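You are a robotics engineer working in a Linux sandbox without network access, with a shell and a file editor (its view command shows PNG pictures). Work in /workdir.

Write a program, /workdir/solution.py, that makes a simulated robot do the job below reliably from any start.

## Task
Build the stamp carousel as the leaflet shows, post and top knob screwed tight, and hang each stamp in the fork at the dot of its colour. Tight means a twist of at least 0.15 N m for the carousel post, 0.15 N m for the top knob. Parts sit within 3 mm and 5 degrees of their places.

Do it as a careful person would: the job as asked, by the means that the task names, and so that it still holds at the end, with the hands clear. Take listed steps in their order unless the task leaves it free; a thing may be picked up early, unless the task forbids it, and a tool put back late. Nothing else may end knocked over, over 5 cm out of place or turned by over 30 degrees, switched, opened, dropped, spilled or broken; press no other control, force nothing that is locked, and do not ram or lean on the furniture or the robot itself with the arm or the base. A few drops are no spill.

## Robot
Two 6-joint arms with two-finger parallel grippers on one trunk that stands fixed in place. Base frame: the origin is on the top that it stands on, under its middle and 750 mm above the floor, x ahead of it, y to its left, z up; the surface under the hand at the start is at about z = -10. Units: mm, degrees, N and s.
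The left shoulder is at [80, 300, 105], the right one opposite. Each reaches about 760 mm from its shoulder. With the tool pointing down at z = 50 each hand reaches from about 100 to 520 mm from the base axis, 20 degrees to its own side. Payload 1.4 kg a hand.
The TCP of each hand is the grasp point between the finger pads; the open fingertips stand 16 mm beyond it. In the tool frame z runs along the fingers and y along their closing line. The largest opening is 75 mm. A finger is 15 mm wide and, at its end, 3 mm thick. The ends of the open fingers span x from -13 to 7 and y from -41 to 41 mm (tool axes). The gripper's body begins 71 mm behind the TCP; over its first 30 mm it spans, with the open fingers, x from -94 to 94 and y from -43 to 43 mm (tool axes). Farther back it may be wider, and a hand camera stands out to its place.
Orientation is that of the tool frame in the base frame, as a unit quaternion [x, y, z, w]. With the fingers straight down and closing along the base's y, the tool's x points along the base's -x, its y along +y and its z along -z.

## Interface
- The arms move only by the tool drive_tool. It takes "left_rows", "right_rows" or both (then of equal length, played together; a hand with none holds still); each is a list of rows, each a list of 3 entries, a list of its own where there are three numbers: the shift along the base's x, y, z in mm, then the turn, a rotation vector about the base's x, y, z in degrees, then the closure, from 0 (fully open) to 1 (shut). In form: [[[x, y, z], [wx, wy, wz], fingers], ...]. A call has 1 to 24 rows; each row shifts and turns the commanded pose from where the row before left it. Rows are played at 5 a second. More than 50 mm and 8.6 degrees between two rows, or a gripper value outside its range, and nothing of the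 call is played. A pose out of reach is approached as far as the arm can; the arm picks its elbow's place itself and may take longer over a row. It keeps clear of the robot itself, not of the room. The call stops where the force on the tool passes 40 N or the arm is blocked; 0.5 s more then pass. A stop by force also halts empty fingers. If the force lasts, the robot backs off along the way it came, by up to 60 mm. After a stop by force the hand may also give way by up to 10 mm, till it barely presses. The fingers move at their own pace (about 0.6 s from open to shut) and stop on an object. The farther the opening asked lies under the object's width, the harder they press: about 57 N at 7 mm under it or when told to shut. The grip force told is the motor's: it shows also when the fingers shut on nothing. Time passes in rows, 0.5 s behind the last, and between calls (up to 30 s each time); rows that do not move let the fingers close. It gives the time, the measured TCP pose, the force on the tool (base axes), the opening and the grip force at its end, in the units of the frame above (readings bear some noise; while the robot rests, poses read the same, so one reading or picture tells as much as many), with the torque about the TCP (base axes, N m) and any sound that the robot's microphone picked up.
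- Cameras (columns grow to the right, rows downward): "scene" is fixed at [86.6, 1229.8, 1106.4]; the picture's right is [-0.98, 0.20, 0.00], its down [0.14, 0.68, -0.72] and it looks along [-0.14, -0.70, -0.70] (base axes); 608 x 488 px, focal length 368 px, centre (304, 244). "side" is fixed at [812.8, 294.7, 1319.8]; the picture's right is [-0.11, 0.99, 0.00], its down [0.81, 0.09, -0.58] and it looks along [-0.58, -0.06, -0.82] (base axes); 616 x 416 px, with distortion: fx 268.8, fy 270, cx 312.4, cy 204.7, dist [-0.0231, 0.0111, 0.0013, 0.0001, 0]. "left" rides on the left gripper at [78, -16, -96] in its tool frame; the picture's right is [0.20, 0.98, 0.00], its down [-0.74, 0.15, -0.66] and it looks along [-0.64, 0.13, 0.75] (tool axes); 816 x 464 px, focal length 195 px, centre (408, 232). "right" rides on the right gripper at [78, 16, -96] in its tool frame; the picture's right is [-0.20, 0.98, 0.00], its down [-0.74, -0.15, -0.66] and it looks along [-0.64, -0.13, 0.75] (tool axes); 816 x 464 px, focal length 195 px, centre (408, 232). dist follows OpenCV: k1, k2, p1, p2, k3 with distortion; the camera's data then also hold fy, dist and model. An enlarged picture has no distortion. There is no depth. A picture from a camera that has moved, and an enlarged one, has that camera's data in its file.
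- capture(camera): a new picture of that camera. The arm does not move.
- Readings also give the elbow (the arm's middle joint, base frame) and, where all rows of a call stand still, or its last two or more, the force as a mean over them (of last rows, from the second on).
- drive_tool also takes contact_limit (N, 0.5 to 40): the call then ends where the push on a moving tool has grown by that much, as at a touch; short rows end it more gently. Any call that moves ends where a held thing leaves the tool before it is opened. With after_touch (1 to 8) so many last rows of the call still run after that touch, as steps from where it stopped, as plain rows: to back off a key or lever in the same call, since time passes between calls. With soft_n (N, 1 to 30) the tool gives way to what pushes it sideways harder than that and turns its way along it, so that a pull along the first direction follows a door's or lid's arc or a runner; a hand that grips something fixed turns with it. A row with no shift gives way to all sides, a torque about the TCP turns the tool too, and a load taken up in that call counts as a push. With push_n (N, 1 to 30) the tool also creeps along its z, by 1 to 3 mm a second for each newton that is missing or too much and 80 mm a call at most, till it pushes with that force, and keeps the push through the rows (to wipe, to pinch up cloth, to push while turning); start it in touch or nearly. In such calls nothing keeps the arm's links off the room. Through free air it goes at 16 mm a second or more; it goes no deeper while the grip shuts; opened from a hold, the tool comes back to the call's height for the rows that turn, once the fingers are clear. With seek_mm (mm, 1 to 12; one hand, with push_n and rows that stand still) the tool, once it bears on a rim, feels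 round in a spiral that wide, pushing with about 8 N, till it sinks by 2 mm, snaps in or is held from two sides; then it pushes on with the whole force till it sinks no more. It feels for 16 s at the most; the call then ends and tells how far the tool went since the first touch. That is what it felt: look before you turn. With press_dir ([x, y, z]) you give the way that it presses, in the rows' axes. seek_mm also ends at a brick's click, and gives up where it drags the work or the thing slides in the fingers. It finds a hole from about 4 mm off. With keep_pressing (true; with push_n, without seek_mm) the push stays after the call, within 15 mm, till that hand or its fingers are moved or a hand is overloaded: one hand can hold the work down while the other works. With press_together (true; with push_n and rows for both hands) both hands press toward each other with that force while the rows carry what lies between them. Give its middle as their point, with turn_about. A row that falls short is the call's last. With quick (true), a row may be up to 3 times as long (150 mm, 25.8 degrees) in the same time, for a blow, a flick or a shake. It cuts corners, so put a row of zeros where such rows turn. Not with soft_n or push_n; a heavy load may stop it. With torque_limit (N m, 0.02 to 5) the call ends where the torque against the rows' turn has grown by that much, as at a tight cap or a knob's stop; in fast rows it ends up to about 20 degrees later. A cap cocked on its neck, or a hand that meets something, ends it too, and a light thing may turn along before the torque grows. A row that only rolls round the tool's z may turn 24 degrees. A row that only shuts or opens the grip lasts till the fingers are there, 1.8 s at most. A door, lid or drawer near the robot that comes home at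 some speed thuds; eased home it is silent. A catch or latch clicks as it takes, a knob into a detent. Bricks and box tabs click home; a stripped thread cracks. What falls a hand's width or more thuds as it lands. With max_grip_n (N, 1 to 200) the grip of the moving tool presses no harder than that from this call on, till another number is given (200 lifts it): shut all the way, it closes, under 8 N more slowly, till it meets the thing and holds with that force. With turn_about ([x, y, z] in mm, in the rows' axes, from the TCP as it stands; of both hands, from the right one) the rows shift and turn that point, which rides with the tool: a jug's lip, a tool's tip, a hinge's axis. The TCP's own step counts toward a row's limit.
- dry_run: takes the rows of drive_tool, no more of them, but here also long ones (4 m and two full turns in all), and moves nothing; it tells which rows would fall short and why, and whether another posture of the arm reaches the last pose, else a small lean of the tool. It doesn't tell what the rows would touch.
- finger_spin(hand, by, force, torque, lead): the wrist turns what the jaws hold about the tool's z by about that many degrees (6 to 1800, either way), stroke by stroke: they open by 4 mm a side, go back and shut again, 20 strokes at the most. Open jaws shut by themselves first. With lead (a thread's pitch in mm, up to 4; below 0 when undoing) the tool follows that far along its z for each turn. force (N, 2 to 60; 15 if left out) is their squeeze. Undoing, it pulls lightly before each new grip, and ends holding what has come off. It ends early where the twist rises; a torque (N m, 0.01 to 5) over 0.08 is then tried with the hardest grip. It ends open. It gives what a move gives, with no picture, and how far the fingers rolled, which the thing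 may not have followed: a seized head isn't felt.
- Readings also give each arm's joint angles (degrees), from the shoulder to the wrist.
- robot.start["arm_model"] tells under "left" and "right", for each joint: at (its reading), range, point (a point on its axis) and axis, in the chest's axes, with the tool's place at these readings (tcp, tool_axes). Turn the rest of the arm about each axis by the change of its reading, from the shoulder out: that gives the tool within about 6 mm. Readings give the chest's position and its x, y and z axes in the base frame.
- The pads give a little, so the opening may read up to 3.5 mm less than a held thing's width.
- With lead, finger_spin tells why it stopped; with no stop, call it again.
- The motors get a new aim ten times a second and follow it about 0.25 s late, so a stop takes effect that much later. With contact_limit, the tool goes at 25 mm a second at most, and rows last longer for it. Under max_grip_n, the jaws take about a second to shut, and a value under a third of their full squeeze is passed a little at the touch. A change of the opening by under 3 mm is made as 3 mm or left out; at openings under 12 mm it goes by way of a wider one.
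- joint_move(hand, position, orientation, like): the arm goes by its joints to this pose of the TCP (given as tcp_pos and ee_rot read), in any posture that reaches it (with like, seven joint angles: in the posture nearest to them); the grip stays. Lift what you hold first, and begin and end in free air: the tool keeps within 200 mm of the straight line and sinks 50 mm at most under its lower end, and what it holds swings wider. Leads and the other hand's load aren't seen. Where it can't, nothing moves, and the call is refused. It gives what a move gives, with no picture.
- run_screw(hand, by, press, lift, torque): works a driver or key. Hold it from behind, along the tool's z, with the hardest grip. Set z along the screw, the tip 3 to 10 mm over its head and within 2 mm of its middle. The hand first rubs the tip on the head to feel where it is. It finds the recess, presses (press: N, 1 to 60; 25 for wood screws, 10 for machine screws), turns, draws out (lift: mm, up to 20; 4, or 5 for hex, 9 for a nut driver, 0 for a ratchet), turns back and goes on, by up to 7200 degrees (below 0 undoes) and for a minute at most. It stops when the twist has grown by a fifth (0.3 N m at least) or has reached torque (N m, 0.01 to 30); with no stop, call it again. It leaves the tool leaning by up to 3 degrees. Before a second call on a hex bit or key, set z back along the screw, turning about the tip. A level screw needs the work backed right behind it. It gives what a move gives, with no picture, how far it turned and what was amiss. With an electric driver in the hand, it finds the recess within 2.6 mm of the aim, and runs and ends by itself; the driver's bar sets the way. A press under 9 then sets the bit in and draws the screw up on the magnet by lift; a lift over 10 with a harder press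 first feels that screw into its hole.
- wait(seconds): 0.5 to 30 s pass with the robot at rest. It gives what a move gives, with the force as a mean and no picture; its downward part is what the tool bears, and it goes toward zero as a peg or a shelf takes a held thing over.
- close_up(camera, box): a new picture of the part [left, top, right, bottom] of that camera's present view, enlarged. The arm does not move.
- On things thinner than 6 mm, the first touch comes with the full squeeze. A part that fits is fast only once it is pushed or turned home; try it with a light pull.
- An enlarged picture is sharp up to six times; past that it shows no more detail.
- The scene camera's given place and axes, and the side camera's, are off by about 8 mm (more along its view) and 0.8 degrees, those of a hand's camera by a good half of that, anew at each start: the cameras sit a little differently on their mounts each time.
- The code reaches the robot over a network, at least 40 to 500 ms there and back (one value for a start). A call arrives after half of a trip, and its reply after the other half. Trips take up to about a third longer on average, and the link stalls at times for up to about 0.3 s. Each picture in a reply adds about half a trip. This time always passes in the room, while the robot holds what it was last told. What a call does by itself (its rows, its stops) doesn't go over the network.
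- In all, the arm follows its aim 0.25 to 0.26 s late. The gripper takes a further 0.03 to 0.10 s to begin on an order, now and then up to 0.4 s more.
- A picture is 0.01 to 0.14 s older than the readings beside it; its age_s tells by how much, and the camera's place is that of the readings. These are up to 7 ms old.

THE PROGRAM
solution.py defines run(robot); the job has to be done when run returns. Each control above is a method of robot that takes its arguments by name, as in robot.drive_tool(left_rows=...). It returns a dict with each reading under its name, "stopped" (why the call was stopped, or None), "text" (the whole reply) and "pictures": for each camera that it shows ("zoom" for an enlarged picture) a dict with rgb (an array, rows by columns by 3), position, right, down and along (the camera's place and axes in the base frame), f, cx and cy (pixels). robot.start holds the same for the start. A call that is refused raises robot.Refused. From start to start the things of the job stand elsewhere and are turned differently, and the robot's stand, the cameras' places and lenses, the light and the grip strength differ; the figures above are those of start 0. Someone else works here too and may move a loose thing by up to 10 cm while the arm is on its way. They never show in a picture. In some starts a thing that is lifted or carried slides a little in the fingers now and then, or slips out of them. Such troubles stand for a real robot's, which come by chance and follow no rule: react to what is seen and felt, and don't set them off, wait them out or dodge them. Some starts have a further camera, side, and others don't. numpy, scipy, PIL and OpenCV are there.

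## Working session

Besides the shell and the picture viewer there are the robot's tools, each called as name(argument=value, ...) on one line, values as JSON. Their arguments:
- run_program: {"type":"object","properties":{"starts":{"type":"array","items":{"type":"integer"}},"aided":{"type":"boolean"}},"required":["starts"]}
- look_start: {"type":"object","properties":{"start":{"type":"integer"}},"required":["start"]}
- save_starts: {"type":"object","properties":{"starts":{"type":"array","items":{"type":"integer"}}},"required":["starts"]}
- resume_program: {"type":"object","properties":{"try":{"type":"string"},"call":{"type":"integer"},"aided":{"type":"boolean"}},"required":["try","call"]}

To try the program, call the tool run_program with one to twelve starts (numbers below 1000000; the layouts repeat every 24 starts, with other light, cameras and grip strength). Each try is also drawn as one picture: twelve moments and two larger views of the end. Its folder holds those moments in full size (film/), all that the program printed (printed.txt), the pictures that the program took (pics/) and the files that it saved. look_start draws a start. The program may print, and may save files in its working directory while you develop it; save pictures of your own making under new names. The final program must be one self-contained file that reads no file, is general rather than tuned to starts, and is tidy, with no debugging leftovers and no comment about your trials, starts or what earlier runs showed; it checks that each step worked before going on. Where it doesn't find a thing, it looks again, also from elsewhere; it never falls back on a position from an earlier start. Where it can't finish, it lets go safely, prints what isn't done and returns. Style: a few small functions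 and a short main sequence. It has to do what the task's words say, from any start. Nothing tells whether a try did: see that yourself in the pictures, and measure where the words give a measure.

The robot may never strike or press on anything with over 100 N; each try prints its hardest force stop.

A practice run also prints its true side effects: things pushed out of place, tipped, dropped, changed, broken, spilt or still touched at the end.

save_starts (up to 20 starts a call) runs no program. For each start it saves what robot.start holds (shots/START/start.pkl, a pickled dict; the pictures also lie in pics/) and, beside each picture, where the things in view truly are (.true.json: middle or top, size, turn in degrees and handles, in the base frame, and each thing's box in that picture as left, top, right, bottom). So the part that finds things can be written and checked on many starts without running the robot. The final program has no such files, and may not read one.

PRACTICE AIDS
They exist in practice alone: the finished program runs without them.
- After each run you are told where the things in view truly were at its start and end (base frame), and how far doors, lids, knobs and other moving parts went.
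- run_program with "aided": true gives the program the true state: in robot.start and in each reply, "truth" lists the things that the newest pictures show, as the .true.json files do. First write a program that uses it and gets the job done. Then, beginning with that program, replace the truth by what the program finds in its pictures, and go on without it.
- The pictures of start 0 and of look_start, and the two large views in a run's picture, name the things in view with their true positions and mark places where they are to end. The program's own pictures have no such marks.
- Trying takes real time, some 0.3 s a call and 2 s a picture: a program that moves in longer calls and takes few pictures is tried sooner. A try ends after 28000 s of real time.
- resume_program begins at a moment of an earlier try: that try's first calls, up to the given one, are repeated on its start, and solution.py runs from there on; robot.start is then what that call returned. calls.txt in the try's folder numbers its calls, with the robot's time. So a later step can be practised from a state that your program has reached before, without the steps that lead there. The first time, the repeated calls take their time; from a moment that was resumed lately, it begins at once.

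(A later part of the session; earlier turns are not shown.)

run_program(starts=[0,1,3,5,6,7,8,13,15,19,22,374], aided=true)

```text
start 0: the program ran to its end; ended at 2104 s after 732 calls; force stops 0; side effects: none; picture: runs/053_start0/film.png
truly, at the start (base frame, mm): carousel foot middle [300.0, 230.0, 4.0], turned -134.0 degrees; brass collar middle [396.0, 276.0, -4.0], turned 67.0 degrees; red urgent stamp middle [132.0, -27.0, 26.0], turned -108.0 degrees; blue copy stamp middle [209.0, 176.0, 20.0], turned 16.0 degrees; green paid stamp middle [147.0, -95.0, 1.0], turned 121.0 degrees; yellow draft stamp middle [145.0, 152.0, 28.0], turned -140.0 degrees; purple filed stamp middle [126.0, 57.0, 28.0], turned -140.0 degrees; white sent stamp middle [284.0, 25.0, 28.0], turned -124.0 degrees; orange void stamp middle [73.0, 77.0, 28.0], turned -80.0 degrees; black checked stamp middle [280.0, 99.0, 20.0], turned -71.0 degrees; stamp wheel middle [558.0, 337.0, 8.0], turned -140.0 degrees; nylon spacer middle [423.0, 578.0, -5.0], turned -167.0 degrees; carousel post middle [517.0, 150.0, -1.0], turned 77.0 degrees; top knob middle [455.0, 474.0, 3.0], turned 128.0 degrees; carousel parts board middle [527.0, 346.0, 0.0], turned -140.0 degrees; carousel leaflet middle [522.0, -26.0, 123.0], turned -140.0 degrees
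truly, at the end (base frame, mm): carousel foot middle [296.0, 229.0, 4.0], turned -138.0 degrees; brass collar middle [297.0, 228.0, 64.0], turned 57.0 degrees; red urgent stamp middle [292.0, 296.0, 61.0], turned -176.0 degrees; blue copy stamp middle [245.0, 274.0, 61.0], turned 48.0 degrees; green paid stamp middle [228.0, 224.0, 61.0], turned -88.0 degrees; yellow draft stamp middle [252.0, 177.0, 61.0], turned -42.0 degrees; purple filed stamp middle [300.0, 160.0, 61.0], turned 4.0 degrees; white sent stamp middle [348.0, 183.0, 61.0], turned 48.0 degrees; orange void stamp middle [364.0, 232.0, 61.0], turned 94.0 degrees; black checked stamp middle [340.0, 279.0, 61.0], turned 140.0 degrees; stamp wheel middle [296.0, 228.0, 79.0], turned -177.0 degrees; nylon spacer middle [296.0, 228.0, 93.0], turned 146.0 degrees; carousel post middle [296.0, 229.0, 57.0], turned -10.0 degrees; top knob middle [296.0, 229.0, 111.0], turned 88.0 degrees; carousel parts board middle [527.0, 346.0, 0.0], turned -140.0 degrees; carousel leaflet middle [522.0, -26.0, 123.0], turned -140.0 degrees
The post is tightened with 0.27 N m.
The knob is tightened with 0.46 N m.
The carousel is built and all stamps hang.

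start 1: the program ran to its end; ended at 3073 s after 1133 calls; force stops 0; side effects: none; picture: runs/053_start1/film.png
truly, at the start (base frame, mm): carousel foot middle [357.0, -140.0, 11.0], turned -115.0 degrees; brass collar middle [341.0, 1.0, 10.0], turned -71.0 degrees; red urgent stamp middle [336.0, -393.0, 35.0], turned -90.0 degrees; blue copy stamp middle [325.0, -250.0, 27.0], turned -171.0 degrees; green paid stamp middle [396.0, -393.0, 35.0], turned -90.0 degrees; yellow draft stamp middle [216.0, -316.0, 35.0], turned -90.0 degrees; purple filed stamp middle [276.0, -393.0, 35.0], turned -90.0 degrees; white sent stamp middle [410.0, -262.0, 27.0], turned -18.0 degrees; orange void stamp middle [226.0, -454.0, 27.0], turned -13.0 degrees; black checked stamp middle [347.0, -342.0, 35.0], turned 19.0 degrees; stamp wheel middle [344.0, 118.0, 14.0], turned -90.0 degrees; nylon spacer middle [70.0, 120.0, 1.0], turned -112.0 degrees; carousel post middle [470.0, 61.0, 8.0], turned -21.0 degrees; top knob middle [122.0, 187.0, 9.0], turned -3.0 degrees; stamp board middle [306.0, -355.0, 1.0], turned -90.0 degrees; carousel parts board middle [318.0, 100.0, 6.0], turned -90.0 degrees
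truly, at the end (base frame, mm): carousel foot middle [356.0, -139.0, 11.0], turned -117.0 degrees; brass collar middle [356.0, -139.0, 70.0], turned -86.0 degrees; red urgent stamp middle [299.0, -103.0, 68.0], turned -122.0 degrees; blue copy stamp middle [289.0, -154.0, 68.0], turned -78.0 degrees; green paid stamp middle [320.0, -197.0, 68.0], turned -31.0 degrees; yellow draft stamp middle [370.0, -205.0, 68.0], turned 11.0 degrees; purple filed stamp middle [412.0, -176.0, 68.0], turned 57.0 degrees; white sent stamp middle [421.0, -125.0, 68.0], turned 102.0 degrees; orange void stamp middle [392.0, -82.0, 68.0], turned 148.0 degrees; black checked stamp middle [342.0, -74.0, 68.0], turned -167.0 degrees; stamp wheel middle [356.0, -139.0, 85.0], turned -122.0 degrees; nylon spacer middle [356.0, -139.0, 99.0], turned 172.0 degrees; carousel post middle [356.0, -139.0, 63.0], turned 80.0 degrees; top knob middle [356.0, -139.0, 118.0], turned -126.0 degrees; stamp board middle [306.0, -355.0, 1.0], turned -90.0 degrees; carousel parts board middle [318.0, 100.0, 6.0], turned -90.0 degrees
truly, parts that move: brown postal box left bottom flap turns from 90 (shut) to 0 (open) degrees: 0 at the start, 0 to 0 on the way, 0 at the end; brown postal box right bottom flap turns from 90 (shut) to 0 (open) degrees: -0 at the start, -0 to -0 on the way, -0 at the end; brown postal box back bottom flap turns from 90 (shut) to 0 (open) degrees: 0 at the start, 0 to 0 on the way, 0 at the end; brown postal box front bottom flap turns from 90 (shut) to 0 (open) degrees: 0 at the start, 0 to 0 on the way, 0 at the end
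The post is tightened with 0.31 N m.
The knob is tightened with 0.46 N m.
Setback with the yellow stamp: the yellow stamp hangs askew
Setback with the green stamp: the green stamp hangs askew
Setback with the blue stamp: the blue stamp hangs askew
Setback with the white stamp: the white stamp hangs askew
The carousel is built and all stamps hang.

start 3: the program ran to its end; ended at 2805 s after 1062 calls; force stops 0; side effects: none; picture: runs/053_start3/film.png
truly, at the start (base frame, mm): carousel foot middle [395.0, 155.0, 8.0], turned 43.0 degrees; brass collar middle [455.0, 247.0, 0.0], turned -110.0 degrees; red urgent stamp middle [237.0, -94.0, 32.0], turned -125.0 degrees; blue copy stamp middle [284.0, 76.0, 29.0], turned -156.0 degrees; green paid stamp middle [285.0, -130.0, 32.0], turned -107.0 degrees; yellow draft stamp middle [209.0, 71.0, 32.0], turned -132.0 degrees; purple filed stamp middle [166.0, -61.0, 29.0], turned -164.0 degrees; white sent stamp middle [330.0, -64.0, 32.0], turned -55.0 degrees; orange void stamp middle [131.0, 54.0, 30.0], turned -21.0 degrees; black checked stamp middle [290.0, 13.0, 32.0], turned 57.0 degrees; stamp wheel middle [624.0, 292.0, 12.0], turned -134.0 degrees; nylon spacer middle [447.0, 499.0, -1.0], turned -162.0 degrees; carousel post middle [611.0, 154.0, 53.0], turned -134.0 degrees; top knob middle [403.0, 554.0, 7.0], turned -179.0 degrees; carousel parts board middle [593.0, 297.0, 4.0], turned -134.0 degrees; stamp board middle [251.0, -17.0, -2.0], turned -132.0 degrees
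truly, at the end (base frame, mm): carousel foot middle [395.0, 156.0, 8.0], turned 42.0 degrees; red urgent stamp middle [369.0, 220.0, 65.0], turned -158.0 degrees; blue copy stamp middle [331.0, 183.0, 65.0], turned -112.0 degrees; green paid stamp middle [330.0, 131.0, 66.0], turned -70.0 degrees; yellow draft stamp middle [368.0, 94.0, 66.0], turned -25.0 degrees; purple filed stamp middle [419.0, 93.0, 66.0], turned 22.0 degrees; white sent stamp middle [456.0, 129.0, 66.0], turned 66.0 degrees; orange void stamp middle [457.0, 180.0, 66.0], turned 111.0 degrees; black checked stamp middle [421.0, 218.0, 66.0], turned 155.0 degrees; stamp wheel middle [395.0, 156.0, 83.0], turned -159.0 degrees; nylon spacer middle [395.0, 156.0, 97.0], turned 136.0 degrees; carousel post middle [395.0, 156.0, 61.0], turned -135.0 degrees; top knob middle [395.0, 156.0, 116.0], turned 134.0 degrees; stamp board middle [251.0, -17.0, -2.0], turned -132.0 degrees; carousel parts board middle [593.0, 296.0, 4.0], turned -134.0 degrees; carousel leaflet middle [604.0, -57.0, 127.0], turned -134.0 degrees
The post is tightened with 0.31 N m.
The knob is tightened with 0.62 N m.
Setback with the yellow stamp: the yellow stamp hangs askew
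Setback with the black stamp: the black stamp hangs askew
Setback with the orange stamp: the orange stamp hangs askew
The carousel is built and all stamps hang.

start 5: the program ran to its end; ended at 2922 s after 1045 calls; force stops 0; side effects: none; picture: runs/053_start5/film.png
truly, at the start (base frame, mm): carousel foot middle [332.0, -119.0, 10.0], turned -91.0 degrees; red urgent stamp middle [377.0, -373.0, 34.0], turned -87.0 degrees; blue copy stamp middle [272.0, -225.0, 26.0], turned -114.0 degrees; green paid stamp middle [449.0, -401.0, 34.0], turned 67.0 degrees; yellow draft stamp middle [254.0, -302.0, 34.0], turned -87.0 degrees; purple filed stamp middle [325.0, -409.0, 34.0], turned 174.0 degrees; white sent stamp middle [412.0, -222.0, 26.0], turned -66.0 degrees; orange void stamp middle [149.0, -443.0, 26.0], turned -152.0 degrees; black checked stamp middle [333.0, -225.0, 26.0], turned 22.0 degrees; stamp wheel middle [360.0, 138.0, 14.0], turned -87.0 degrees; nylon spacer middle [212.0, 122.0, 9.0], turned -30.0 degrees; carousel post middle [451.0, 34.0, 55.0], turned -87.0 degrees; top knob middle [236.0, 177.0, 17.0], turned 74.0 degrees; stamp board middle [345.0, -336.0, 0.0], turned -87.0 degrees; carousel parts board middle [335.0, 119.0, 6.0], turned -87.0 degrees; red tape gun middle [306.0, -378.0, -130.0], turned 3.0 degrees
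truly, at the end (base frame, mm): carousel foot middle [332.0, -119.0, 10.0], turned -91.0 degrees; brass collar middle [332.0, -119.0, 70.0], turned -128.0 degrees; red urgent stamp middle [274.0, -86.0, 68.0], turned -120.0 degrees; blue copy stamp middle [266.0, -139.0, 68.0], turned -73.0 degrees; green paid stamp middle [299.0, -179.0, 68.0], turned -30.0 degrees; yellow draft stamp middle [351.0, -184.0, 68.0], turned 17.0 degrees; purple filed stamp middle [391.0, -151.0, 68.0], turned 61.0 degrees; white sent stamp middle [396.0, -100.0, 68.0], turned 106.0 degrees; orange void stamp middle [365.0, -60.0, 68.0], turned 152.0 degrees; black checked stamp middle [313.0, -55.0, 68.0], turned 16.0 degrees; stamp wheel middle [332.0, -119.0, 85.0], turned -119.0 degrees; nylon spacer middle [332.0, -119.0, 99.0], turned -80.0 degrees; carousel post middle [332.0, -119.0, 63.0], turned -102.0 degrees; top knob middle [332.0, -119.0, 118.0], turned 43.0 degrees; stamp board middle [345.0, -336.0, 0.0], turned -87.0 degrees; carousel parts board middle [335.0, 119.0, 6.0], turned -87.0 degrees
truly, parts that move: brown postal box left bottom flap turns from 90 (shut) to 0 (open) degrees: 0 at the start, 0 to 0 on the way, 0 at the end; brown postal box back bottom flap turns from 90 (shut) to 0 (open) degrees: 0 at the start, 0 to 0 on the way, 0 at the end; brown postal box front bottom flap turns from 90 (shut) to 0 (open) degrees: 0 at the start, 0 to 0 on the way, 0 at the end; brown postal box right bottom flap turns from 90 (shut) to 0 (open) degrees: -0 at the start, -0 to -0 on the way, -0 at the end
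The post is tightened with 0.27 N m.
The knob is tightened with 0.42 N m.
Setback with the yellow stamp: the yellow stamp hangs askew
Setback with the blue stamp: the blue stamp hangs askew
Setback with the orange stamp: the orange stamp hangs askew
The carousel is built and all stamps hang.

start 6: the program ran to its end; ended at 3244 s after 1146 calls; force stops 0; side effects: none; picture: runs/053_start6/film.png
truly, at the start (base frame, mm): carousel foot middle [381.0, -17.0, 14.0], turned 46.0 degrees; brass collar middle [431.0, 128.0, 11.0], turned 5.0 degrees; red urgent stamp middle [351.0, -245.0, 38.0], turned -94.0 degrees; blue copy stamp middle [297.0, -164.0, 38.0], turned -94.0 degrees; green paid stamp middle [429.0, -240.0, 38.0], turned 102.0 degrees; yellow draft stamp middle [237.0, -160.0, 38.0], turned -94.0 degrees; purple filed stamp middle [301.0, -277.0, 38.0], turned -173.0 degrees; white sent stamp middle [439.0, -182.0, 38.0], turned 97.0 degrees; orange void stamp middle [145.0, -213.0, 30.0], turned 6.0 degrees; black checked stamp middle [344.0, -172.0, 38.0], turned 120.0 degrees; stamp wheel middle [407.0, 271.0, 17.0], turned -97.0 degrees; nylon spacer middle [280.0, 276.0, 13.0], turned -153.0 degrees; carousel post middle [479.0, 154.0, 59.0], turned -97.0 degrees; top knob middle [161.0, 383.0, 12.0], turned -51.0 degrees; carousel parts board middle [379.0, 256.0, 9.0], turned -97.0 degrees; stamp board middle [324.0, -204.0, 4.0], turned -94.0 degrees
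truly, at the end (base frame, mm): carousel foot middle [377.0, -17.0, 14.0], turned 42.0 degrees; brass collar middle [377.0, -17.0, 74.0], turned -20.0 degrees; red urgent stamp middle [309.0, -19.0, 71.0], turned -85.0 degrees; blue copy stamp middle [331.0, -67.0, 71.0], turned 139.0 degrees; green paid stamp middle [379.0, -84.0, 71.0], turned 2.0 degrees; yellow draft stamp middle [427.0, -64.0, 71.0], turned 47.0 degrees; purple filed stamp middle [444.0, -15.0, 71.0], turned 93.0 degrees; white sent stamp middle [423.0, 33.0, 71.0], turned 137.0 degrees; orange void stamp middle [374.0, 51.0, 71.0], turned -178.0 degrees; black checked stamp middle [327.0, 30.0, 71.0], turned -131.0 degrees; stamp wheel middle [377.0, -17.0, 89.0], turned -88.0 degrees; nylon spacer middle [377.0, -17.0, 103.0], turned 117.0 degrees; carousel post middle [377.0, -17.0, 67.0], turned -130.0 degrees; top knob middle [377.0, -17.0, 121.0], turned -52.0 degrees; carousel parts board middle [379.0, 256.0, 9.0], turned -97.0 degrees; stamp board middle [324.0, -204.0, 4.0], turned -94.0 degrees
The post is tightened with 0.27 N m.
Setback with the collar: the collar is not where it was
The knob is tightened with 0.41 N m.
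Setback with the orange stamp: the orange stamp hangs askew
Setback with the purple stamp: the purple stamp hangs askew
The carousel is built and all stamps hang.

start 7: the program ran to its end; ended at 2834 s after 1151 calls; force stops 0; side effects: none; picture: runs/053_start7/film.png
truly, at the start (base frame, mm): carousel foot middle [370.0, 164.0, 5.0], turned 63.0 degrees; brass collar middle [445.0, 259.0, 4.0], turned -120.0 degrees; red urgent stamp middle [179.0, -6.0, 29.0], turned -139.0 degrees; blue copy stamp middle [196.0, 89.0, 29.0], turned -139.0 degrees; green paid stamp middle [230.0, -58.0, 29.0], turned -175.0 degrees; yellow draft stamp middle [157.0, 134.0, 29.0], turned -139.0 degrees; purple filed stamp middle [151.0, 33.0, 29.0], turned -54.0 degrees; white sent stamp middle [273.0, -26.0, 29.0], turned -25.0 degrees; orange void stamp middle [55.0, 89.0, 29.0], turned 176.0 degrees; black checked stamp middle [302.0, 61.0, 21.0], turned 124.0 degrees; stamp wheel middle [573.0, 310.0, 8.0], turned -136.0 degrees; nylon spacer middle [471.0, 500.0, -5.0], turned 70.0 degrees; carousel post middle [556.0, 173.0, 49.0], turned -136.0 degrees; top knob middle [532.0, 480.0, 11.0], turned 32.0 degrees; carousel parts board middle [542.0, 316.0, 0.0], turned -136.0 degrees; carousel leaflet middle [537.0, -37.0, 123.0], turned -139.0 degrees
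truly, at the end (base frame, mm): carousel foot middle [370.0, 164.0, 5.0], turned 63.0 degrees; brass collar middle [370.0, 164.0, 64.0], turned -140.0 degrees; red urgent stamp middle [339.0, 224.0, 62.0], turned -153.0 degrees; blue copy stamp middle [305.0, 186.0, 62.0], turned -108.0 degrees; green paid stamp middle [309.0, 134.0, 62.0], turned -62.0 degrees; yellow draft stamp middle [349.0, 101.0, 62.0], turned -19.0 degrees; purple filed stamp middle [400.0, 105.0, 62.0], turned 27.0 degrees; white sent stamp middle [433.0, 143.0, 62.0], turned 72.0 degrees; orange void stamp middle [430.0, 194.0, 62.0], turned 116.0 degrees; black checked stamp middle [391.0, 228.0, 62.0], turned -20.0 degrees; stamp wheel middle [370.0, 165.0, 79.0], turned -153.0 degrees; nylon spacer middle [370.0, 164.0, 93.0], turned 21.0 degrees; carousel post middle [370.0, 164.0, 57.0], turned -134.0 degrees; top knob middle [370.0, 164.0, 112.0], turned 1.0 degrees; carousel parts board middle [543.0, 315.0, 0.0], turned -136.0 degrees; carousel leaflet middle [537.0, -37.0, 123.0], turned -139.0 degrees
The post is tightened with 0.28 N m.
The knob is tightened with 0.78 N m.
Setback with the yellow stamp: the yellow stamp hangs askew
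Setback with the green stamp: the green stamp hangs askew
Setback with the blue stamp: the blue stamp hangs askew
Setback with the red stamp: the red stamp hangs askew
Setback with the orange stamp: the orange stamp hangs askew
Setback with the purple stamp: the purple stamp hangs askew
The carousel is built and all stamps hang.

start 8: the program ran to its end; ended at 2725 s after 1111 calls; force stops 0; side effects: none; picture: runs/053_start8/film.png
truly, at the start (base frame, mm): carousel foot middle [319.0, 211.0, 5.0], turned 168.0 degrees; brass collar middle [357.0, 369.0, 5.0], turned -133.0 degrees; red urgent stamp middle [154.0, -22.0, 29.0], turned -48.0 degrees; blue copy stamp middle [202.0, 151.0, 21.0], turned 128.0 degrees; green paid stamp middle [213.0, -60.0, 29.0], turned -133.0 degrees; yellow draft stamp middle [132.0, 118.0, 29.0], turned -133.0 degrees; purple filed stamp middle [125.0, 22.0, 29.0], turned -133.0 degrees; white sent stamp middle [297.0, 66.0, 21.0], turned -89.0 degrees; orange void stamp middle [-21.0, 129.0, 21.0], turned -21.0 degrees; black checked stamp middle [197.0, 11.0, 29.0], turned 63.0 degrees; stamp wheel middle [520.0, 353.0, 9.0], turned -133.0 degrees; nylon spacer middle [439.0, 479.0, 4.0], turned 13.0 degrees; carousel post middle [510.0, 215.0, 50.0], turned -133.0 degrees; top knob middle [397.0, 525.0, 4.0], turned -160.0 degrees; carousel parts board middle [488.0, 357.0, 1.0], turned -133.0 degrees; carousel leaflet middle [514.0, -16.0, 124.0], turned -130.0 degrees
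truly, at the end (base frame, mm): carousel foot middle [319.0, 211.0, 5.0], turned 167.0 degrees; red urgent stamp middle [273.0, 261.0, 62.0], turned -137.0 degrees; blue copy stamp middle [251.0, 215.0, 62.0], turned 87.0 degrees; green paid stamp middle [269.0, 166.0, 62.0], turned -47.0 degrees; yellow draft stamp middle [316.0, 143.0, 62.0], turned -2.0 degrees; purple filed stamp middle [365.0, 162.0, 62.0], turned 43.0 degrees; white sent stamp middle [388.0, 208.0, 62.0], turned 88.0 degrees; orange void stamp middle [368.0, 257.0, 62.0], turned 132.0 degrees; black checked stamp middle [321.0, 278.0, 62.0], turned 178.0 degrees; stamp wheel middle [319.0, 211.0, 80.0], turned -137.0 degrees; nylon spacer middle [319.0, 211.0, 94.0], turned -49.0 degrees; carousel post middle [319.0, 211.0, 58.0], turned -133.0 degrees; top knob middle [319.0, 211.0, 112.0], turned 154.0 degrees; carousel parts board middle [488.0, 358.0, 1.0], turned -133.0 degrees; carousel leaflet middle [514.0, -16.0, 124.0], turned -130.0 degrees; stamp board middle [173.0, 29.0, -5.0], turned -133.0 degrees
The post is tightened with 0.30 N m.
The knob is tightened with 0.66 N m.
Setback with the green stamp: the green stamp hangs askew
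Setback with the red stamp: the red stamp hangs askew
Setback with the black stamp: the black stamp hangs askew
Setback with the black stamp: out of reach
The carousel is built and all stamps hang.

start 13: the program ran to its end; ended at 3274 s after 1097 calls; force stops 0; side effects: none; picture: runs/053_start13/film.png
truly, at the start (base frame, mm): carousel foot middle [400.0, 151.0, 14.0], turned -143.0 degrees; brass collar middle [503.0, 214.0, 13.0], turned 38.0 degrees; red urgent stamp middle [211.0, -51.0, 38.0], turned -138.0 degrees; blue copy stamp middle [227.0, 44.0, 38.0], turned -138.0 degrees; green paid stamp middle [233.0, -127.0, 38.0], turned 119.0 degrees; yellow draft stamp middle [272.0, 116.0, 30.0], turned 123.0 degrees; purple filed stamp middle [171.0, -7.0, 38.0], turned -138.0 degrees; white sent stamp middle [369.0, -5.0, 11.0], turned -71.0 degrees; orange void stamp middle [130.0, 38.0, 38.0], turned -138.0 degrees; black checked stamp middle [309.0, 70.0, 30.0], turned -155.0 degrees; stamp wheel middle [595.0, 285.0, 17.0], turned -138.0 degrees; nylon spacer middle [481.0, 363.0, 12.0], turned -138.0 degrees; carousel post middle [547.0, 114.0, 12.0], turned 20.0 degrees; top knob middle [465.0, 448.0, 12.0], turned -134.0 degrees; carousel parts board middle [564.0, 293.0, 9.0], turned -138.0 degrees; stamp board middle [219.0, -4.0, 4.0], turned -138.0 degrees
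truly, at the end (base frame, mm): carousel foot middle [399.0, 152.0, 14.0], turned -146.0 degrees; red urgent stamp middle [382.0, 218.0, 71.0], turned -167.0 degrees; blue copy stamp middle [340.0, 187.0, 71.0], turned -122.0 degrees; green paid stamp middle [332.0, 136.0, 71.0], turned -76.0 degrees; yellow draft stamp middle [363.0, 95.0, 71.0], turned -32.0 degrees; purple filed stamp middle [413.0, 86.0, 71.0], turned 13.0 degrees; white sent stamp middle [456.0, 117.0, 71.0], turned -122.0 degrees; orange void stamp middle [464.0, 167.0, 71.0], turned 103.0 degrees; black checked stamp middle [434.0, 209.0, 71.0], turned 147.0 degrees; stamp wheel middle [398.0, 152.0, 88.0], turned -167.0 degrees; nylon spacer middle [398.0, 152.0, 102.0], turned 173.0 degrees; carousel post middle [399.0, 152.0, 66.0], turned 153.0 degrees; top knob middle [399.0, 152.0, 121.0], turned 178.0 degrees; stamp board middle [219.0, -4.0, 4.0], turned -138.0 degrees; carousel parts board middle [564.0, 293.0, 9.0], turned -138.0 degrees; carousel leaflet middle [591.0, -53.0, 132.0], turned -140.0 degrees
The post is tightened with 0.29 N m.
The knob is tightened with 0.56 N m.
Setback with the yellow stamp: the yellow stamp hangs askew
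Setback with the green stamp: the green stamp hangs askew
Setback with the red stamp: the red stamp hangs askew
Setback with the orange stamp: the orange stamp hangs askew
The carousel is built and all stamps hang.

start 15: the program ran to its end; ended at 2282 s after 839 calls; force stops 0; side effects: none; picture: runs/053_start15/film.png
truly, at the start (base frame, mm): carousel foot middle [350.0, 141.0, 13.0], turned -53.0 degrees; brass collar middle [351.0, 288.0, 5.0], turned -83.0 degrees; red urgent stamp middle [155.0, -11.0, 37.0], turned 33.0 degrees; blue copy stamp middle [174.0, 127.0, 37.0], turned -155.0 degrees; green paid stamp middle [195.0, -37.0, 37.0], turned -139.0 degrees; yellow draft stamp middle [135.0, 149.0, 37.0], turned -139.0 degrees; purple filed stamp middle [124.0, 47.0, 37.0], turned -69.0 degrees; white sent stamp middle [252.0, 12.0, 37.0], turned -139.0 degrees; orange void stamp middle [5.0, 139.0, 29.0], turned 179.0 degrees; black checked stamp middle [246.0, 75.0, 37.0], turned 116.0 degrees; stamp wheel middle [567.0, 346.0, 17.0], turned -132.0 degrees; nylon spacer middle [513.0, 498.0, 12.0], turned -19.0 degrees; carousel post middle [501.0, 180.0, 11.0], turned -179.0 degrees; top knob middle [476.0, 459.0, 20.0], turned -92.0 degrees; carousel parts board middle [536.0, 350.0, 9.0], turned -132.0 degrees; carousel leaflet middle [513.0, -27.0, 132.0], turned -139.0 degrees
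truly, at the end (base frame, mm): carousel foot middle [349.0, 143.0, 13.0], turned -55.0 degrees; red urgent stamp middle [343.0, 210.0, 70.0], turned -175.0 degrees; blue copy stamp middle [299.0, 186.0, 70.0], turned -131.0 degrees; green paid stamp middle [282.0, 137.0, 70.0], turned 95.0 degrees; yellow draft stamp middle [306.0, 91.0, 70.0], turned -41.0 degrees; purple filed stamp middle [356.0, 76.0, 70.0], turned 5.0 degrees; white sent stamp middle [402.0, 98.0, 70.0], turned 50.0 degrees; orange void stamp middle [416.0, 149.0, 70.0], turned 96.0 degrees; black checked stamp middle [392.0, 194.0, 70.0], turned 141.0 degrees; stamp wheel middle [349.0, 143.0, 88.0], turned -175.0 degrees; nylon spacer middle [349.0, 143.0, 102.0], turned -89.0 degrees; carousel post middle [349.0, 143.0, 66.0], turned 126.0 degrees; top knob middle [349.0, 143.0, 120.0], turned -146.0 degrees; carousel parts board middle [537.0, 349.0, 9.0], turned -132.0 degrees; carousel leaflet middle [513.0, -27.0, 132.0], turned -139.0 degrees; stamp board middle [165.0, 56.0, 3.0], turned -139.0 degrees
The post is tightened with 0.22 N m.
The knob is tightened with 0.58 N m.
Setback with the yellow stamp: the yellow stamp hangs askew
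The carousel is built and all stamps hang.

start 19: the program ran to its end; ended at 2945 s after 1019 calls; force stops 0; side effects: none; picture: runs/053_start19/film.png
truly, at the start (base frame, mm): carousel foot middle [255.0, -125.0, 6.0], turned 123.0 degrees; brass collar middle [162.0, 61.0, 5.0], turned -92.0 degrees; red urgent stamp middle [319.0, -400.0, 22.0], turned 4.0 degrees; blue copy stamp middle [263.0, -287.0, 30.0], turned -27.0 degrees; green paid stamp middle [364.0, -348.0, 30.0], turned -85.0 degrees; yellow draft stamp middle [178.0, -287.0, 30.0], turned -85.0 degrees; purple filed stamp middle [244.0, -358.0, 30.0], turned -85.0 degrees; white sent stamp middle [381.0, -245.0, 30.0], turned 77.0 degrees; orange void stamp middle [204.0, -447.0, 3.0], turned -161.0 degrees; black checked stamp middle [322.0, -253.0, 30.0], turned 21.0 degrees; stamp wheel middle [296.0, 155.0, 9.0], turned -92.0 degrees; nylon spacer middle [157.0, 149.0, 4.0], turned -39.0 degrees; carousel post middle [379.0, 44.0, 50.0], turned -92.0 degrees; top knob middle [147.0, 228.0, 12.0], turned 127.0 degrees; stamp board middle [271.0, -317.0, -4.0], turned -85.0 degrees; carousel parts board middle [270.0, 137.0, 1.0], turned -92.0 degrees
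truly, at the end (base frame, mm): carousel foot middle [255.0, -126.0, 6.0], turned 123.0 degrees; brass collar middle [255.0, -126.0, 65.0], turned -114.0 degrees; red urgent stamp middle [203.0, -83.0, 63.0], turned -129.0 degrees; blue copy stamp middle [188.0, -132.0, 63.0], turned -85.0 degrees; green paid stamp middle [212.0, -178.0, 63.0], turned 140.0 degrees; yellow draft stamp middle [261.0, -192.0, 63.0], turned 6.0 degrees; purple filed stamp middle [308.0, -169.0, 63.0], turned 50.0 degrees; white sent stamp middle [323.0, -119.0, 63.0], turned 95.0 degrees; orange void stamp middle [298.0, -74.0, 63.0], turned 141.0 degrees; black checked stamp middle [250.0, -59.0, 63.0], turned -175.0 degrees; stamp wheel middle [255.0, -126.0, 80.0], turned -130.0 degrees; nylon spacer middle [255.0, -126.0, 95.0], turned -26.0 degrees; carousel post middle [255.0, -126.0, 59.0], turned -91.0 degrees; top knob middle [255.0, -126.0, 113.0], turned 38.0 degrees; stamp board middle [271.0, -317.0, -4.0], turned -85.0 degrees; carousel parts board middle [270.0, 138.0, 1.0], turned -92.0 degrees
The post is tightened with 0.34 N m.
Setback with the wheel: the carousel is not where it was
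The knob is tightened with 0.56 N m.
Setback with the black stamp: the black stamp hangs askew
Setback with the purple stamp: the purple stamp hangs askew
The carousel is built and all stamps hang.

start 22: the program ran to its end; ended at 3157 s after 1230 calls; force stops 0; side effects: none; picture: runs/053_start22/film.png
truly, at the start (base frame, mm): carousel foot middle [425.0, 148.0, 4.0], turned 130.0 degrees; brass collar middle [490.0, 236.0, 1.0], turned -115.0 degrees; red urgent stamp middle [232.0, -39.0, 28.0], turned -139.0 degrees; blue copy stamp middle [303.0, 123.0, 20.0], turned 40.0 degrees; green paid stamp middle [223.0, -146.0, 1.0], turned -33.0 degrees; yellow draft stamp middle [220.0, 83.0, 28.0], turned 23.0 degrees; purple filed stamp middle [173.0, -21.0, 28.0], turned 62.0 degrees; white sent stamp middle [317.0, -28.0, 28.0], turned 172.0 degrees; orange void stamp middle [55.0, 120.0, 20.0], turned -34.0 degrees; black checked stamp middle [346.0, 68.0, 20.0], turned -176.0 degrees; stamp wheel middle [631.0, 286.0, 8.0], turned -139.0 degrees; nylon spacer middle [491.0, 496.0, -5.0], turned 64.0 degrees; carousel post middle [605.0, 150.0, 49.0], turned -139.0 degrees; top knob middle [548.0, 380.0, 11.0], turned 133.0 degrees; carousel parts board middle [600.0, 294.0, 0.0], turned -139.0 degrees; stamp board middle [241.0, 9.0, -6.0], turned -139.0 degrees
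truly, at the end (base frame, mm): carousel foot middle [424.0, 149.0, 4.0], turned 129.0 degrees; red urgent stamp middle [400.0, 212.0, 62.0], turned -160.0 degrees; blue copy stamp middle [362.0, 177.0, 62.0], turned -115.0 degrees; green paid stamp middle [361.0, 125.0, 62.0], turned -69.0 degrees; yellow draft stamp middle [397.0, 88.0, 62.0], turned -24.0 degrees; purple filed stamp middle [449.0, 87.0, 62.0], turned 21.0 degrees; white sent stamp middle [485.0, 121.0, 62.0], turned 66.0 degrees; orange void stamp middle [487.0, 173.0, 62.0], turned 110.0 degrees; black checked stamp middle [453.0, 211.0, 62.0], turned 155.0 degrees; stamp wheel middle [424.0, 149.0, 79.0], turned -159.0 degrees; nylon spacer middle [424.0, 149.0, 93.0], turned 5.0 degrees; carousel post middle [424.0, 149.0, 57.0], turned -155.0 degrees; top knob middle [424.0, 149.0, 112.0], turned 102.0 degrees; stamp board middle [241.0, 9.0, -6.0], turned -139.0 degrees; carousel leaflet middle [578.0, -69.0, 123.0], turned -137.0 degrees; carousel parts board middle [600.0, 295.0, 0.0], turned -139.0 degrees
The post is tightened with 0.30 N m.
The knob is tightened with 0.58 N m.
Setback with the yellow stamp: the yellow stamp hangs askew
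Setback with the green stamp: the green stamp hangs askew
Setback with the blue stamp: the blue stamp hangs askew
Setback with the red stamp: the red stamp hangs askew
Setback with the orange stamp: the orange stamp hangs askew
Setback with the white stamp: the white stamp hangs askew
The carousel is built and all stamps hang.

start 374: the program ran to its end; ended at 2979 s after 1157 calls; force stops 0; side effects: none; picture: runs/053_start374/film.png
truly, at the start (base frame, mm): carousel foot middle [352.0, 97.0, 13.0], turned -43.0 degrees; brass collar middle [493.0, 240.0, 12.0], turned -44.0 degrees; red urgent stamp middle [214.0, -61.0, 37.0], turned 61.0 degrees; blue copy stamp middle [240.0, 22.0, 37.0], turned -180.0 degrees; green paid stamp middle [275.0, -97.0, 37.0], turned -133.0 degrees; yellow draft stamp middle [195.0, 82.0, 37.0], turned -133.0 degrees; purple filed stamp middle [176.0, -28.0, 37.0], turned 81.0 degrees; white sent stamp middle [419.0, -12.0, 29.0], turned -122.0 degrees; orange void stamp middle [73.0, 98.0, 29.0], turned 104.0 degrees; black checked stamp middle [297.0, -6.0, 37.0], turned 92.0 degrees; stamp wheel middle [585.0, 313.0, 16.0], turned -133.0 degrees; nylon spacer middle [482.0, 516.0, 3.0], turned -87.0 degrees; carousel post middle [550.0, 92.0, 7.0], turned -89.0 degrees; top knob middle [520.0, 472.0, 19.0], turned 114.0 degrees; carousel parts board middle [553.0, 318.0, 8.0], turned -133.0 degrees; stamp board middle [235.0, -8.0, 3.0], turned -133.0 degrees
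truly, at the end (base frame, mm): carousel foot middle [352.0, 97.0, 13.0], turned -43.0 degrees; red urgent stamp middle [309.0, 150.0, 70.0], turned -142.0 degrees; blue copy stamp middle [284.0, 104.0, 70.0], turned -96.0 degrees; green paid stamp middle [298.0, 55.0, 70.0], turned -51.0 degrees; yellow draft stamp middle [343.0, 30.0, 70.0], turned -6.0 degrees; purple filed stamp middle [393.0, 44.0, 70.0], turned 37.0 degrees; white sent stamp middle [418.0, 89.0, 70.0], turned -96.0 degrees; orange void stamp middle [404.0, 139.0, 70.0], turned 129.0 degrees; black checked stamp middle [358.0, 164.0, 70.0], turned 174.0 degrees; stamp wheel middle [351.0, 97.0, 87.0], turned -141.0 degrees; nylon spacer middle [351.0, 97.0, 102.0], turned -135.0 degrees; top knob middle [352.0, 97.0, 120.0], turned 67.0 degrees; stamp board middle [235.0, -8.0, 3.0], turned -133.0 degrees; carousel parts board middle [553.0, 316.0, 8.0], turned -133.0 degrees; carousel leaflet middle [591.0, -53.0, 131.0], turned -133.0 degrees; network board middle [386.0, -274.0, -257.0], turned -140.0 degrees
truly, parts that move: desktop drawer slides from 0 (shut) to 200 (open) mm: 200 at the start, 200 to 200 on the way, 200 at the end
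Setback with the post: missed the post
The post is tightened with 0.27 N m.
The knob is tightened with 0.74 N m.
Setback with the red stamp: the red stamp hangs askew
Setback with the purple stamp: the purple stamp hangs askew
The carousel is built and all stamps hang.
```

```bash
cd /workdir; for d in runs/053_*; do echo $d; grep -h 'TWIST\|FLIP\|SQUARE' $d/log.txt | grep -v "inspect" | sed -E 's/^\[([0-9]+) [^]]*\]/\1/; s/ stamp//' | grep -v 'True turn -\?[01]\.[05] true -\?[01]\.' | cut -c1-150; done
```

```text
runs/053_start0
523 SQUARE green True turn -1.7 true -1.0 [(-2.0, 0.85), (-1.5, 0.83)] [] calls 6 8s ['install']
523 FLIP blue
549 SQUARE blue True turn -0.5 true 179.0 [(-0.5, 0.54)] [] calls 3 4s ['install']
605 SQUARE black True turn 1.0 true 2.0 [(1.0, 0.96)] [] calls 4 8s ['install']
runs/053_start1
569 TWIST yellow -30.0
582 SQUARE yellow False turn -29.0 true -29.0 [(-29.0, 0.99), (-29.0, 0.83)] [] calls 7 12s ['install']
670 TWIST green 30.0
682 SQUARE green False turn 30.0 true 30.0 [(30.0, 0.65), (30.0, 0.7)] [] calls 6 7s ['install']
765 TWIST blue -45.0
778 SQUARE blue False turn -43.2 true -43.0 [(-43.0, 0.64), (-43.5, 0.61)] [] calls 6 7s ['install']
958 TWIST white 30.0
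972 SQUARE white False turn 29.0 true 29.0 [(29.0, 0.99), (29.0, 0.95)] [] calls 7 15s ['install']
runs/053_start13
506 TWIST yellow -10.0
519 SQUARE yellow False turn -10.5 true -10.0 [(-10.5, 0.93), (-10.5, 0.96)] [] calls 7 14s ['install']
599 TWIST green 30.0
611 SQUARE green False turn 28.8 true 29.0 [(28.5, 0.68), (29.0, 0.78)] [] calls 6 9s ['install']
726 TWIST red -10.0
738 SQUARE red False turn -10.5 true -11.0 [(-10.5, 0.79), (-10.5, 0.74)] [] calls 6 9s ['install']
860 TWIST orange 5.0
875 SQUARE orange False turn 6.0 true 6.0 [(6.0, 0.83), (6.0, 0.75)] [] calls 8 22s ['install']
963 FLIP white
1030 SQUARE white True turn 0.0 true -180.0 [(0.0, 0.46)] [] calls 3 7s ['install']
runs/053_start15
516 TWIST yellow 5.0
528 SQUARE yellow False turn 5.5 true 6.0 [(5.5, 0.81), (5.5, 0.79)] [] calls 6 8s ['install']
591 FLIP green
619 SQUARE green True turn 0.0 true -180.0 [(0.0, 0.36)] [] calls 3 4s ['install']
runs/053_start19
507 FLIP green
535 SQUARE green True turn -0.0 true -180.0 [(0.0, 0.43)] [] calls 3 5s ['install']
614 TWIST black -10.0
627 SQUARE black False turn -10.2 true -10.0 [(-10.5, 0.74), (-10.0, 0.74)] [] calls 7 16s ['install']
817 TWIST purple -15.0
830 SQUARE purple False turn -14.0 true -14.0 [(-14.0, 0.94), (-14.0, 0.81)] [] calls 7 15s ['install']
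runs/053_start22
456 TWIST yellow 30.0
468 SQUARE yellow False turn 31.3 true 31.0 [(31.0, 0.81), (31.5, 0.95)] [] calls 6 8s ['install']
615 TWIST green -45.0
628 SQUARE green False turn -43.5 true -44.0 [(-44.5, 0.8), (-42.5, 0.35)] [] calls 6 10s ['install']
712 TWIST blue -5.0
724 SQUARE blue False turn -5.8 true -6.0 [(-5.5, 0.96), (-6.0, 1.02)] [] calls 6 8s ['install']
811 TWIST red 20.0
823 SQUARE red False turn 18.0 true 18.0 [(18.0, 0.92), (18.0, 0.97)] [] calls 6 8s ['install']
945 TWIST orange -5.0
957 SQUARE orange False turn -5.3 true -5.0 [(-5.0, 0.85), (-5.5, 0.92)] [] calls 6 9s ['install']
1059 TWIST white -10.0
1073 SQUARE white False turn -10.5 true -11.0 [(-10.5, 0.8), (-10.5, 0.5)] [] calls 6 7s ['install']
runs/053_start3
485 TWIST yellow 5.0
497 SQUARE yellow False turn 5.0 true 5.0 [(5.0, 0.95), (5.0, 1.04)] [] calls 6 7s ['install']
607 SQUARE green True turn -1.5 true -2.0 [(-1.5, 0.84)] [] calls 3 4s ['install']
687 TWIST black -30.0
699 SQUARE black False turn -30.0 true -30.0 [(-30.0, 0.94), (-30.0, 0.66)] [] calls 6 9s ['install']
802 TWIST orange -10.0
816 SQUARE orange False turn -10.8 true -10.0 [(-11.5, 0.77), (-10.0, 0.78)] [] calls 7 14s ['install']
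runs/053_start374
682 TWIST red -30.0
694 SQUARE red False turn -30.0 true -30.0 [(-30.0, 0.69), (-30.0, 0.83)] [] calls 6 7s ['install']
813 TWIST orange -45.0
830 SQUARE orange True turn -1.5 true -45.0 [(-37.0, 0.16), (-45.5, 0.66), (42.5, 0.28)] [-0.0] calls 9 11s ['install']
830 FLIP white
858 SQUARE white True turn 0.0 true -179.0 [(0.0, 0.36)] [] calls 3 5s ['install']
882 TWIST purple 10.0
894 SQUARE purple False turn 9.8 true 11.0 [(9.5, 0.8), (10.0, 0.64)] [] calls 6 8s ['install']
1027 SQUARE purple True turn -1.7 true -1.0 [(-2.0, 0.9), (-1.5, 0.73)] [] calls 6 9s ['install']
runs/053_start5
535 TWIST yellow -15.0
547 SQUARE yellow False turn -13.5 true -14.0 [(-13.5, 1.07), (-13.5, 1.1)] [] calls 6 8s ['install']
675 TWIST blue 20.0
687 SQUARE blue False turn 18.2 true 19.0 [(18.5, 0.78), (18.0, 0.71)] [] calls 6 8s ['install']
787 FLIP black
816 SQUARE black True turn 0.0 true -179.0 [(0.0, 0.43)] [] calls 6 10s ['install']
838 TWIST orange 30.0
851 SQUARE orange False turn 28.5 true 29.0 [(28.5, 0.76), (28.5, 0.78)] [] calls 7 15s ['install']
runs/053_start6
667 FLIP blue
694 SQUARE blue True turn 0.5 true -179.0 [(0.5, 0.52)] [] calls 3 5s ['install']
724 SQUARE red True turn 2.5 true 2.0 [(2.5, 0.95), (2.5, 0.97)] [] calls 6 11s ['install']
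757 SQUARE black True turn 1.5 true 2.0 [(1.5, 0.75)] [] calls 3 5s ['install']
799 TWIST orange 15.0
811 SQUARE orange False turn 14.0 true 14.0 [(14.0, 0.69), (14.0, 0.66)] [] calls 6 10s ['install']
965 TWIST purple 45.0
984 SQUARE purple False turn 45.5 true 45.0 [(45.5, 0.83), (-43.0, 0.13), (45.5, 0.95)] [-0.0] calls 12 37s ['install']
runs/053_start7
442 TWIST yellow 15.0
454 SQUARE yellow False turn 16.2 true 16.0 [(16.0, 0.87), (16.5, 1.01)] [] calls 6 6s ['install']
535 TWIST green -45.0
548 SQUARE green False turn -44.3 true -44.0 [(-44.0, 0.78), (-44.5, 0.53)] [] calls 6 7s ['install']
634 TWIST blue 7.0
646 SQUARE blue False turn 7.2 true 8.0 [(7.0, 0.89), (7.5, 0.88)] [] calls 6 6s ['install']
736 TWIST red 15.0
748 SQUARE red False turn 14.0 true 14.0 [(14.0, 0.84), (14.0, 0.97)] [] calls 6 7s ['install']
821 FLIP black
848 SQUARE black True turn -1.5 true 179.0 [(-1.5, 0.45)] [] calls 3 5s ['install']
868 TWIST orange 30.0
880 SQUARE orange False turn 30.0 true 31.0 [(30.0, 0.87), (30.0, 0.92)] [] calls 6 7s ['install']
1009 TWIST purple 20.0
1021 SQUARE purple False turn 19.5 true 20.0 [(19.5, 0.8), (19.5, 0.61)] [] calls 6 9s ['install']
runs/053_start8
472 TWIST green 20.0
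484 SQUARE green False turn 18.8 true 19.0 [(18.5, 0.7), (19.0, 0.79)] [] calls 6 6s ['install']
548 FLIP blue
577 SQUARE blue True turn 0.0 true -180.0 [(0.0, 0.54)] [] calls 3 4s ['install']
612 SQUARE red False turn -3.5 true -4.0 [(-3.5, 0.8), (-3.5, 0.92)] [] calls 7 9s ['install']
709 TWIST black -15.0
722 SQUARE black False turn -14.5 true -14.0 [(-14.5, 0.83), (-14.5, 0.9)] [] calls 7 14s ['install']
```

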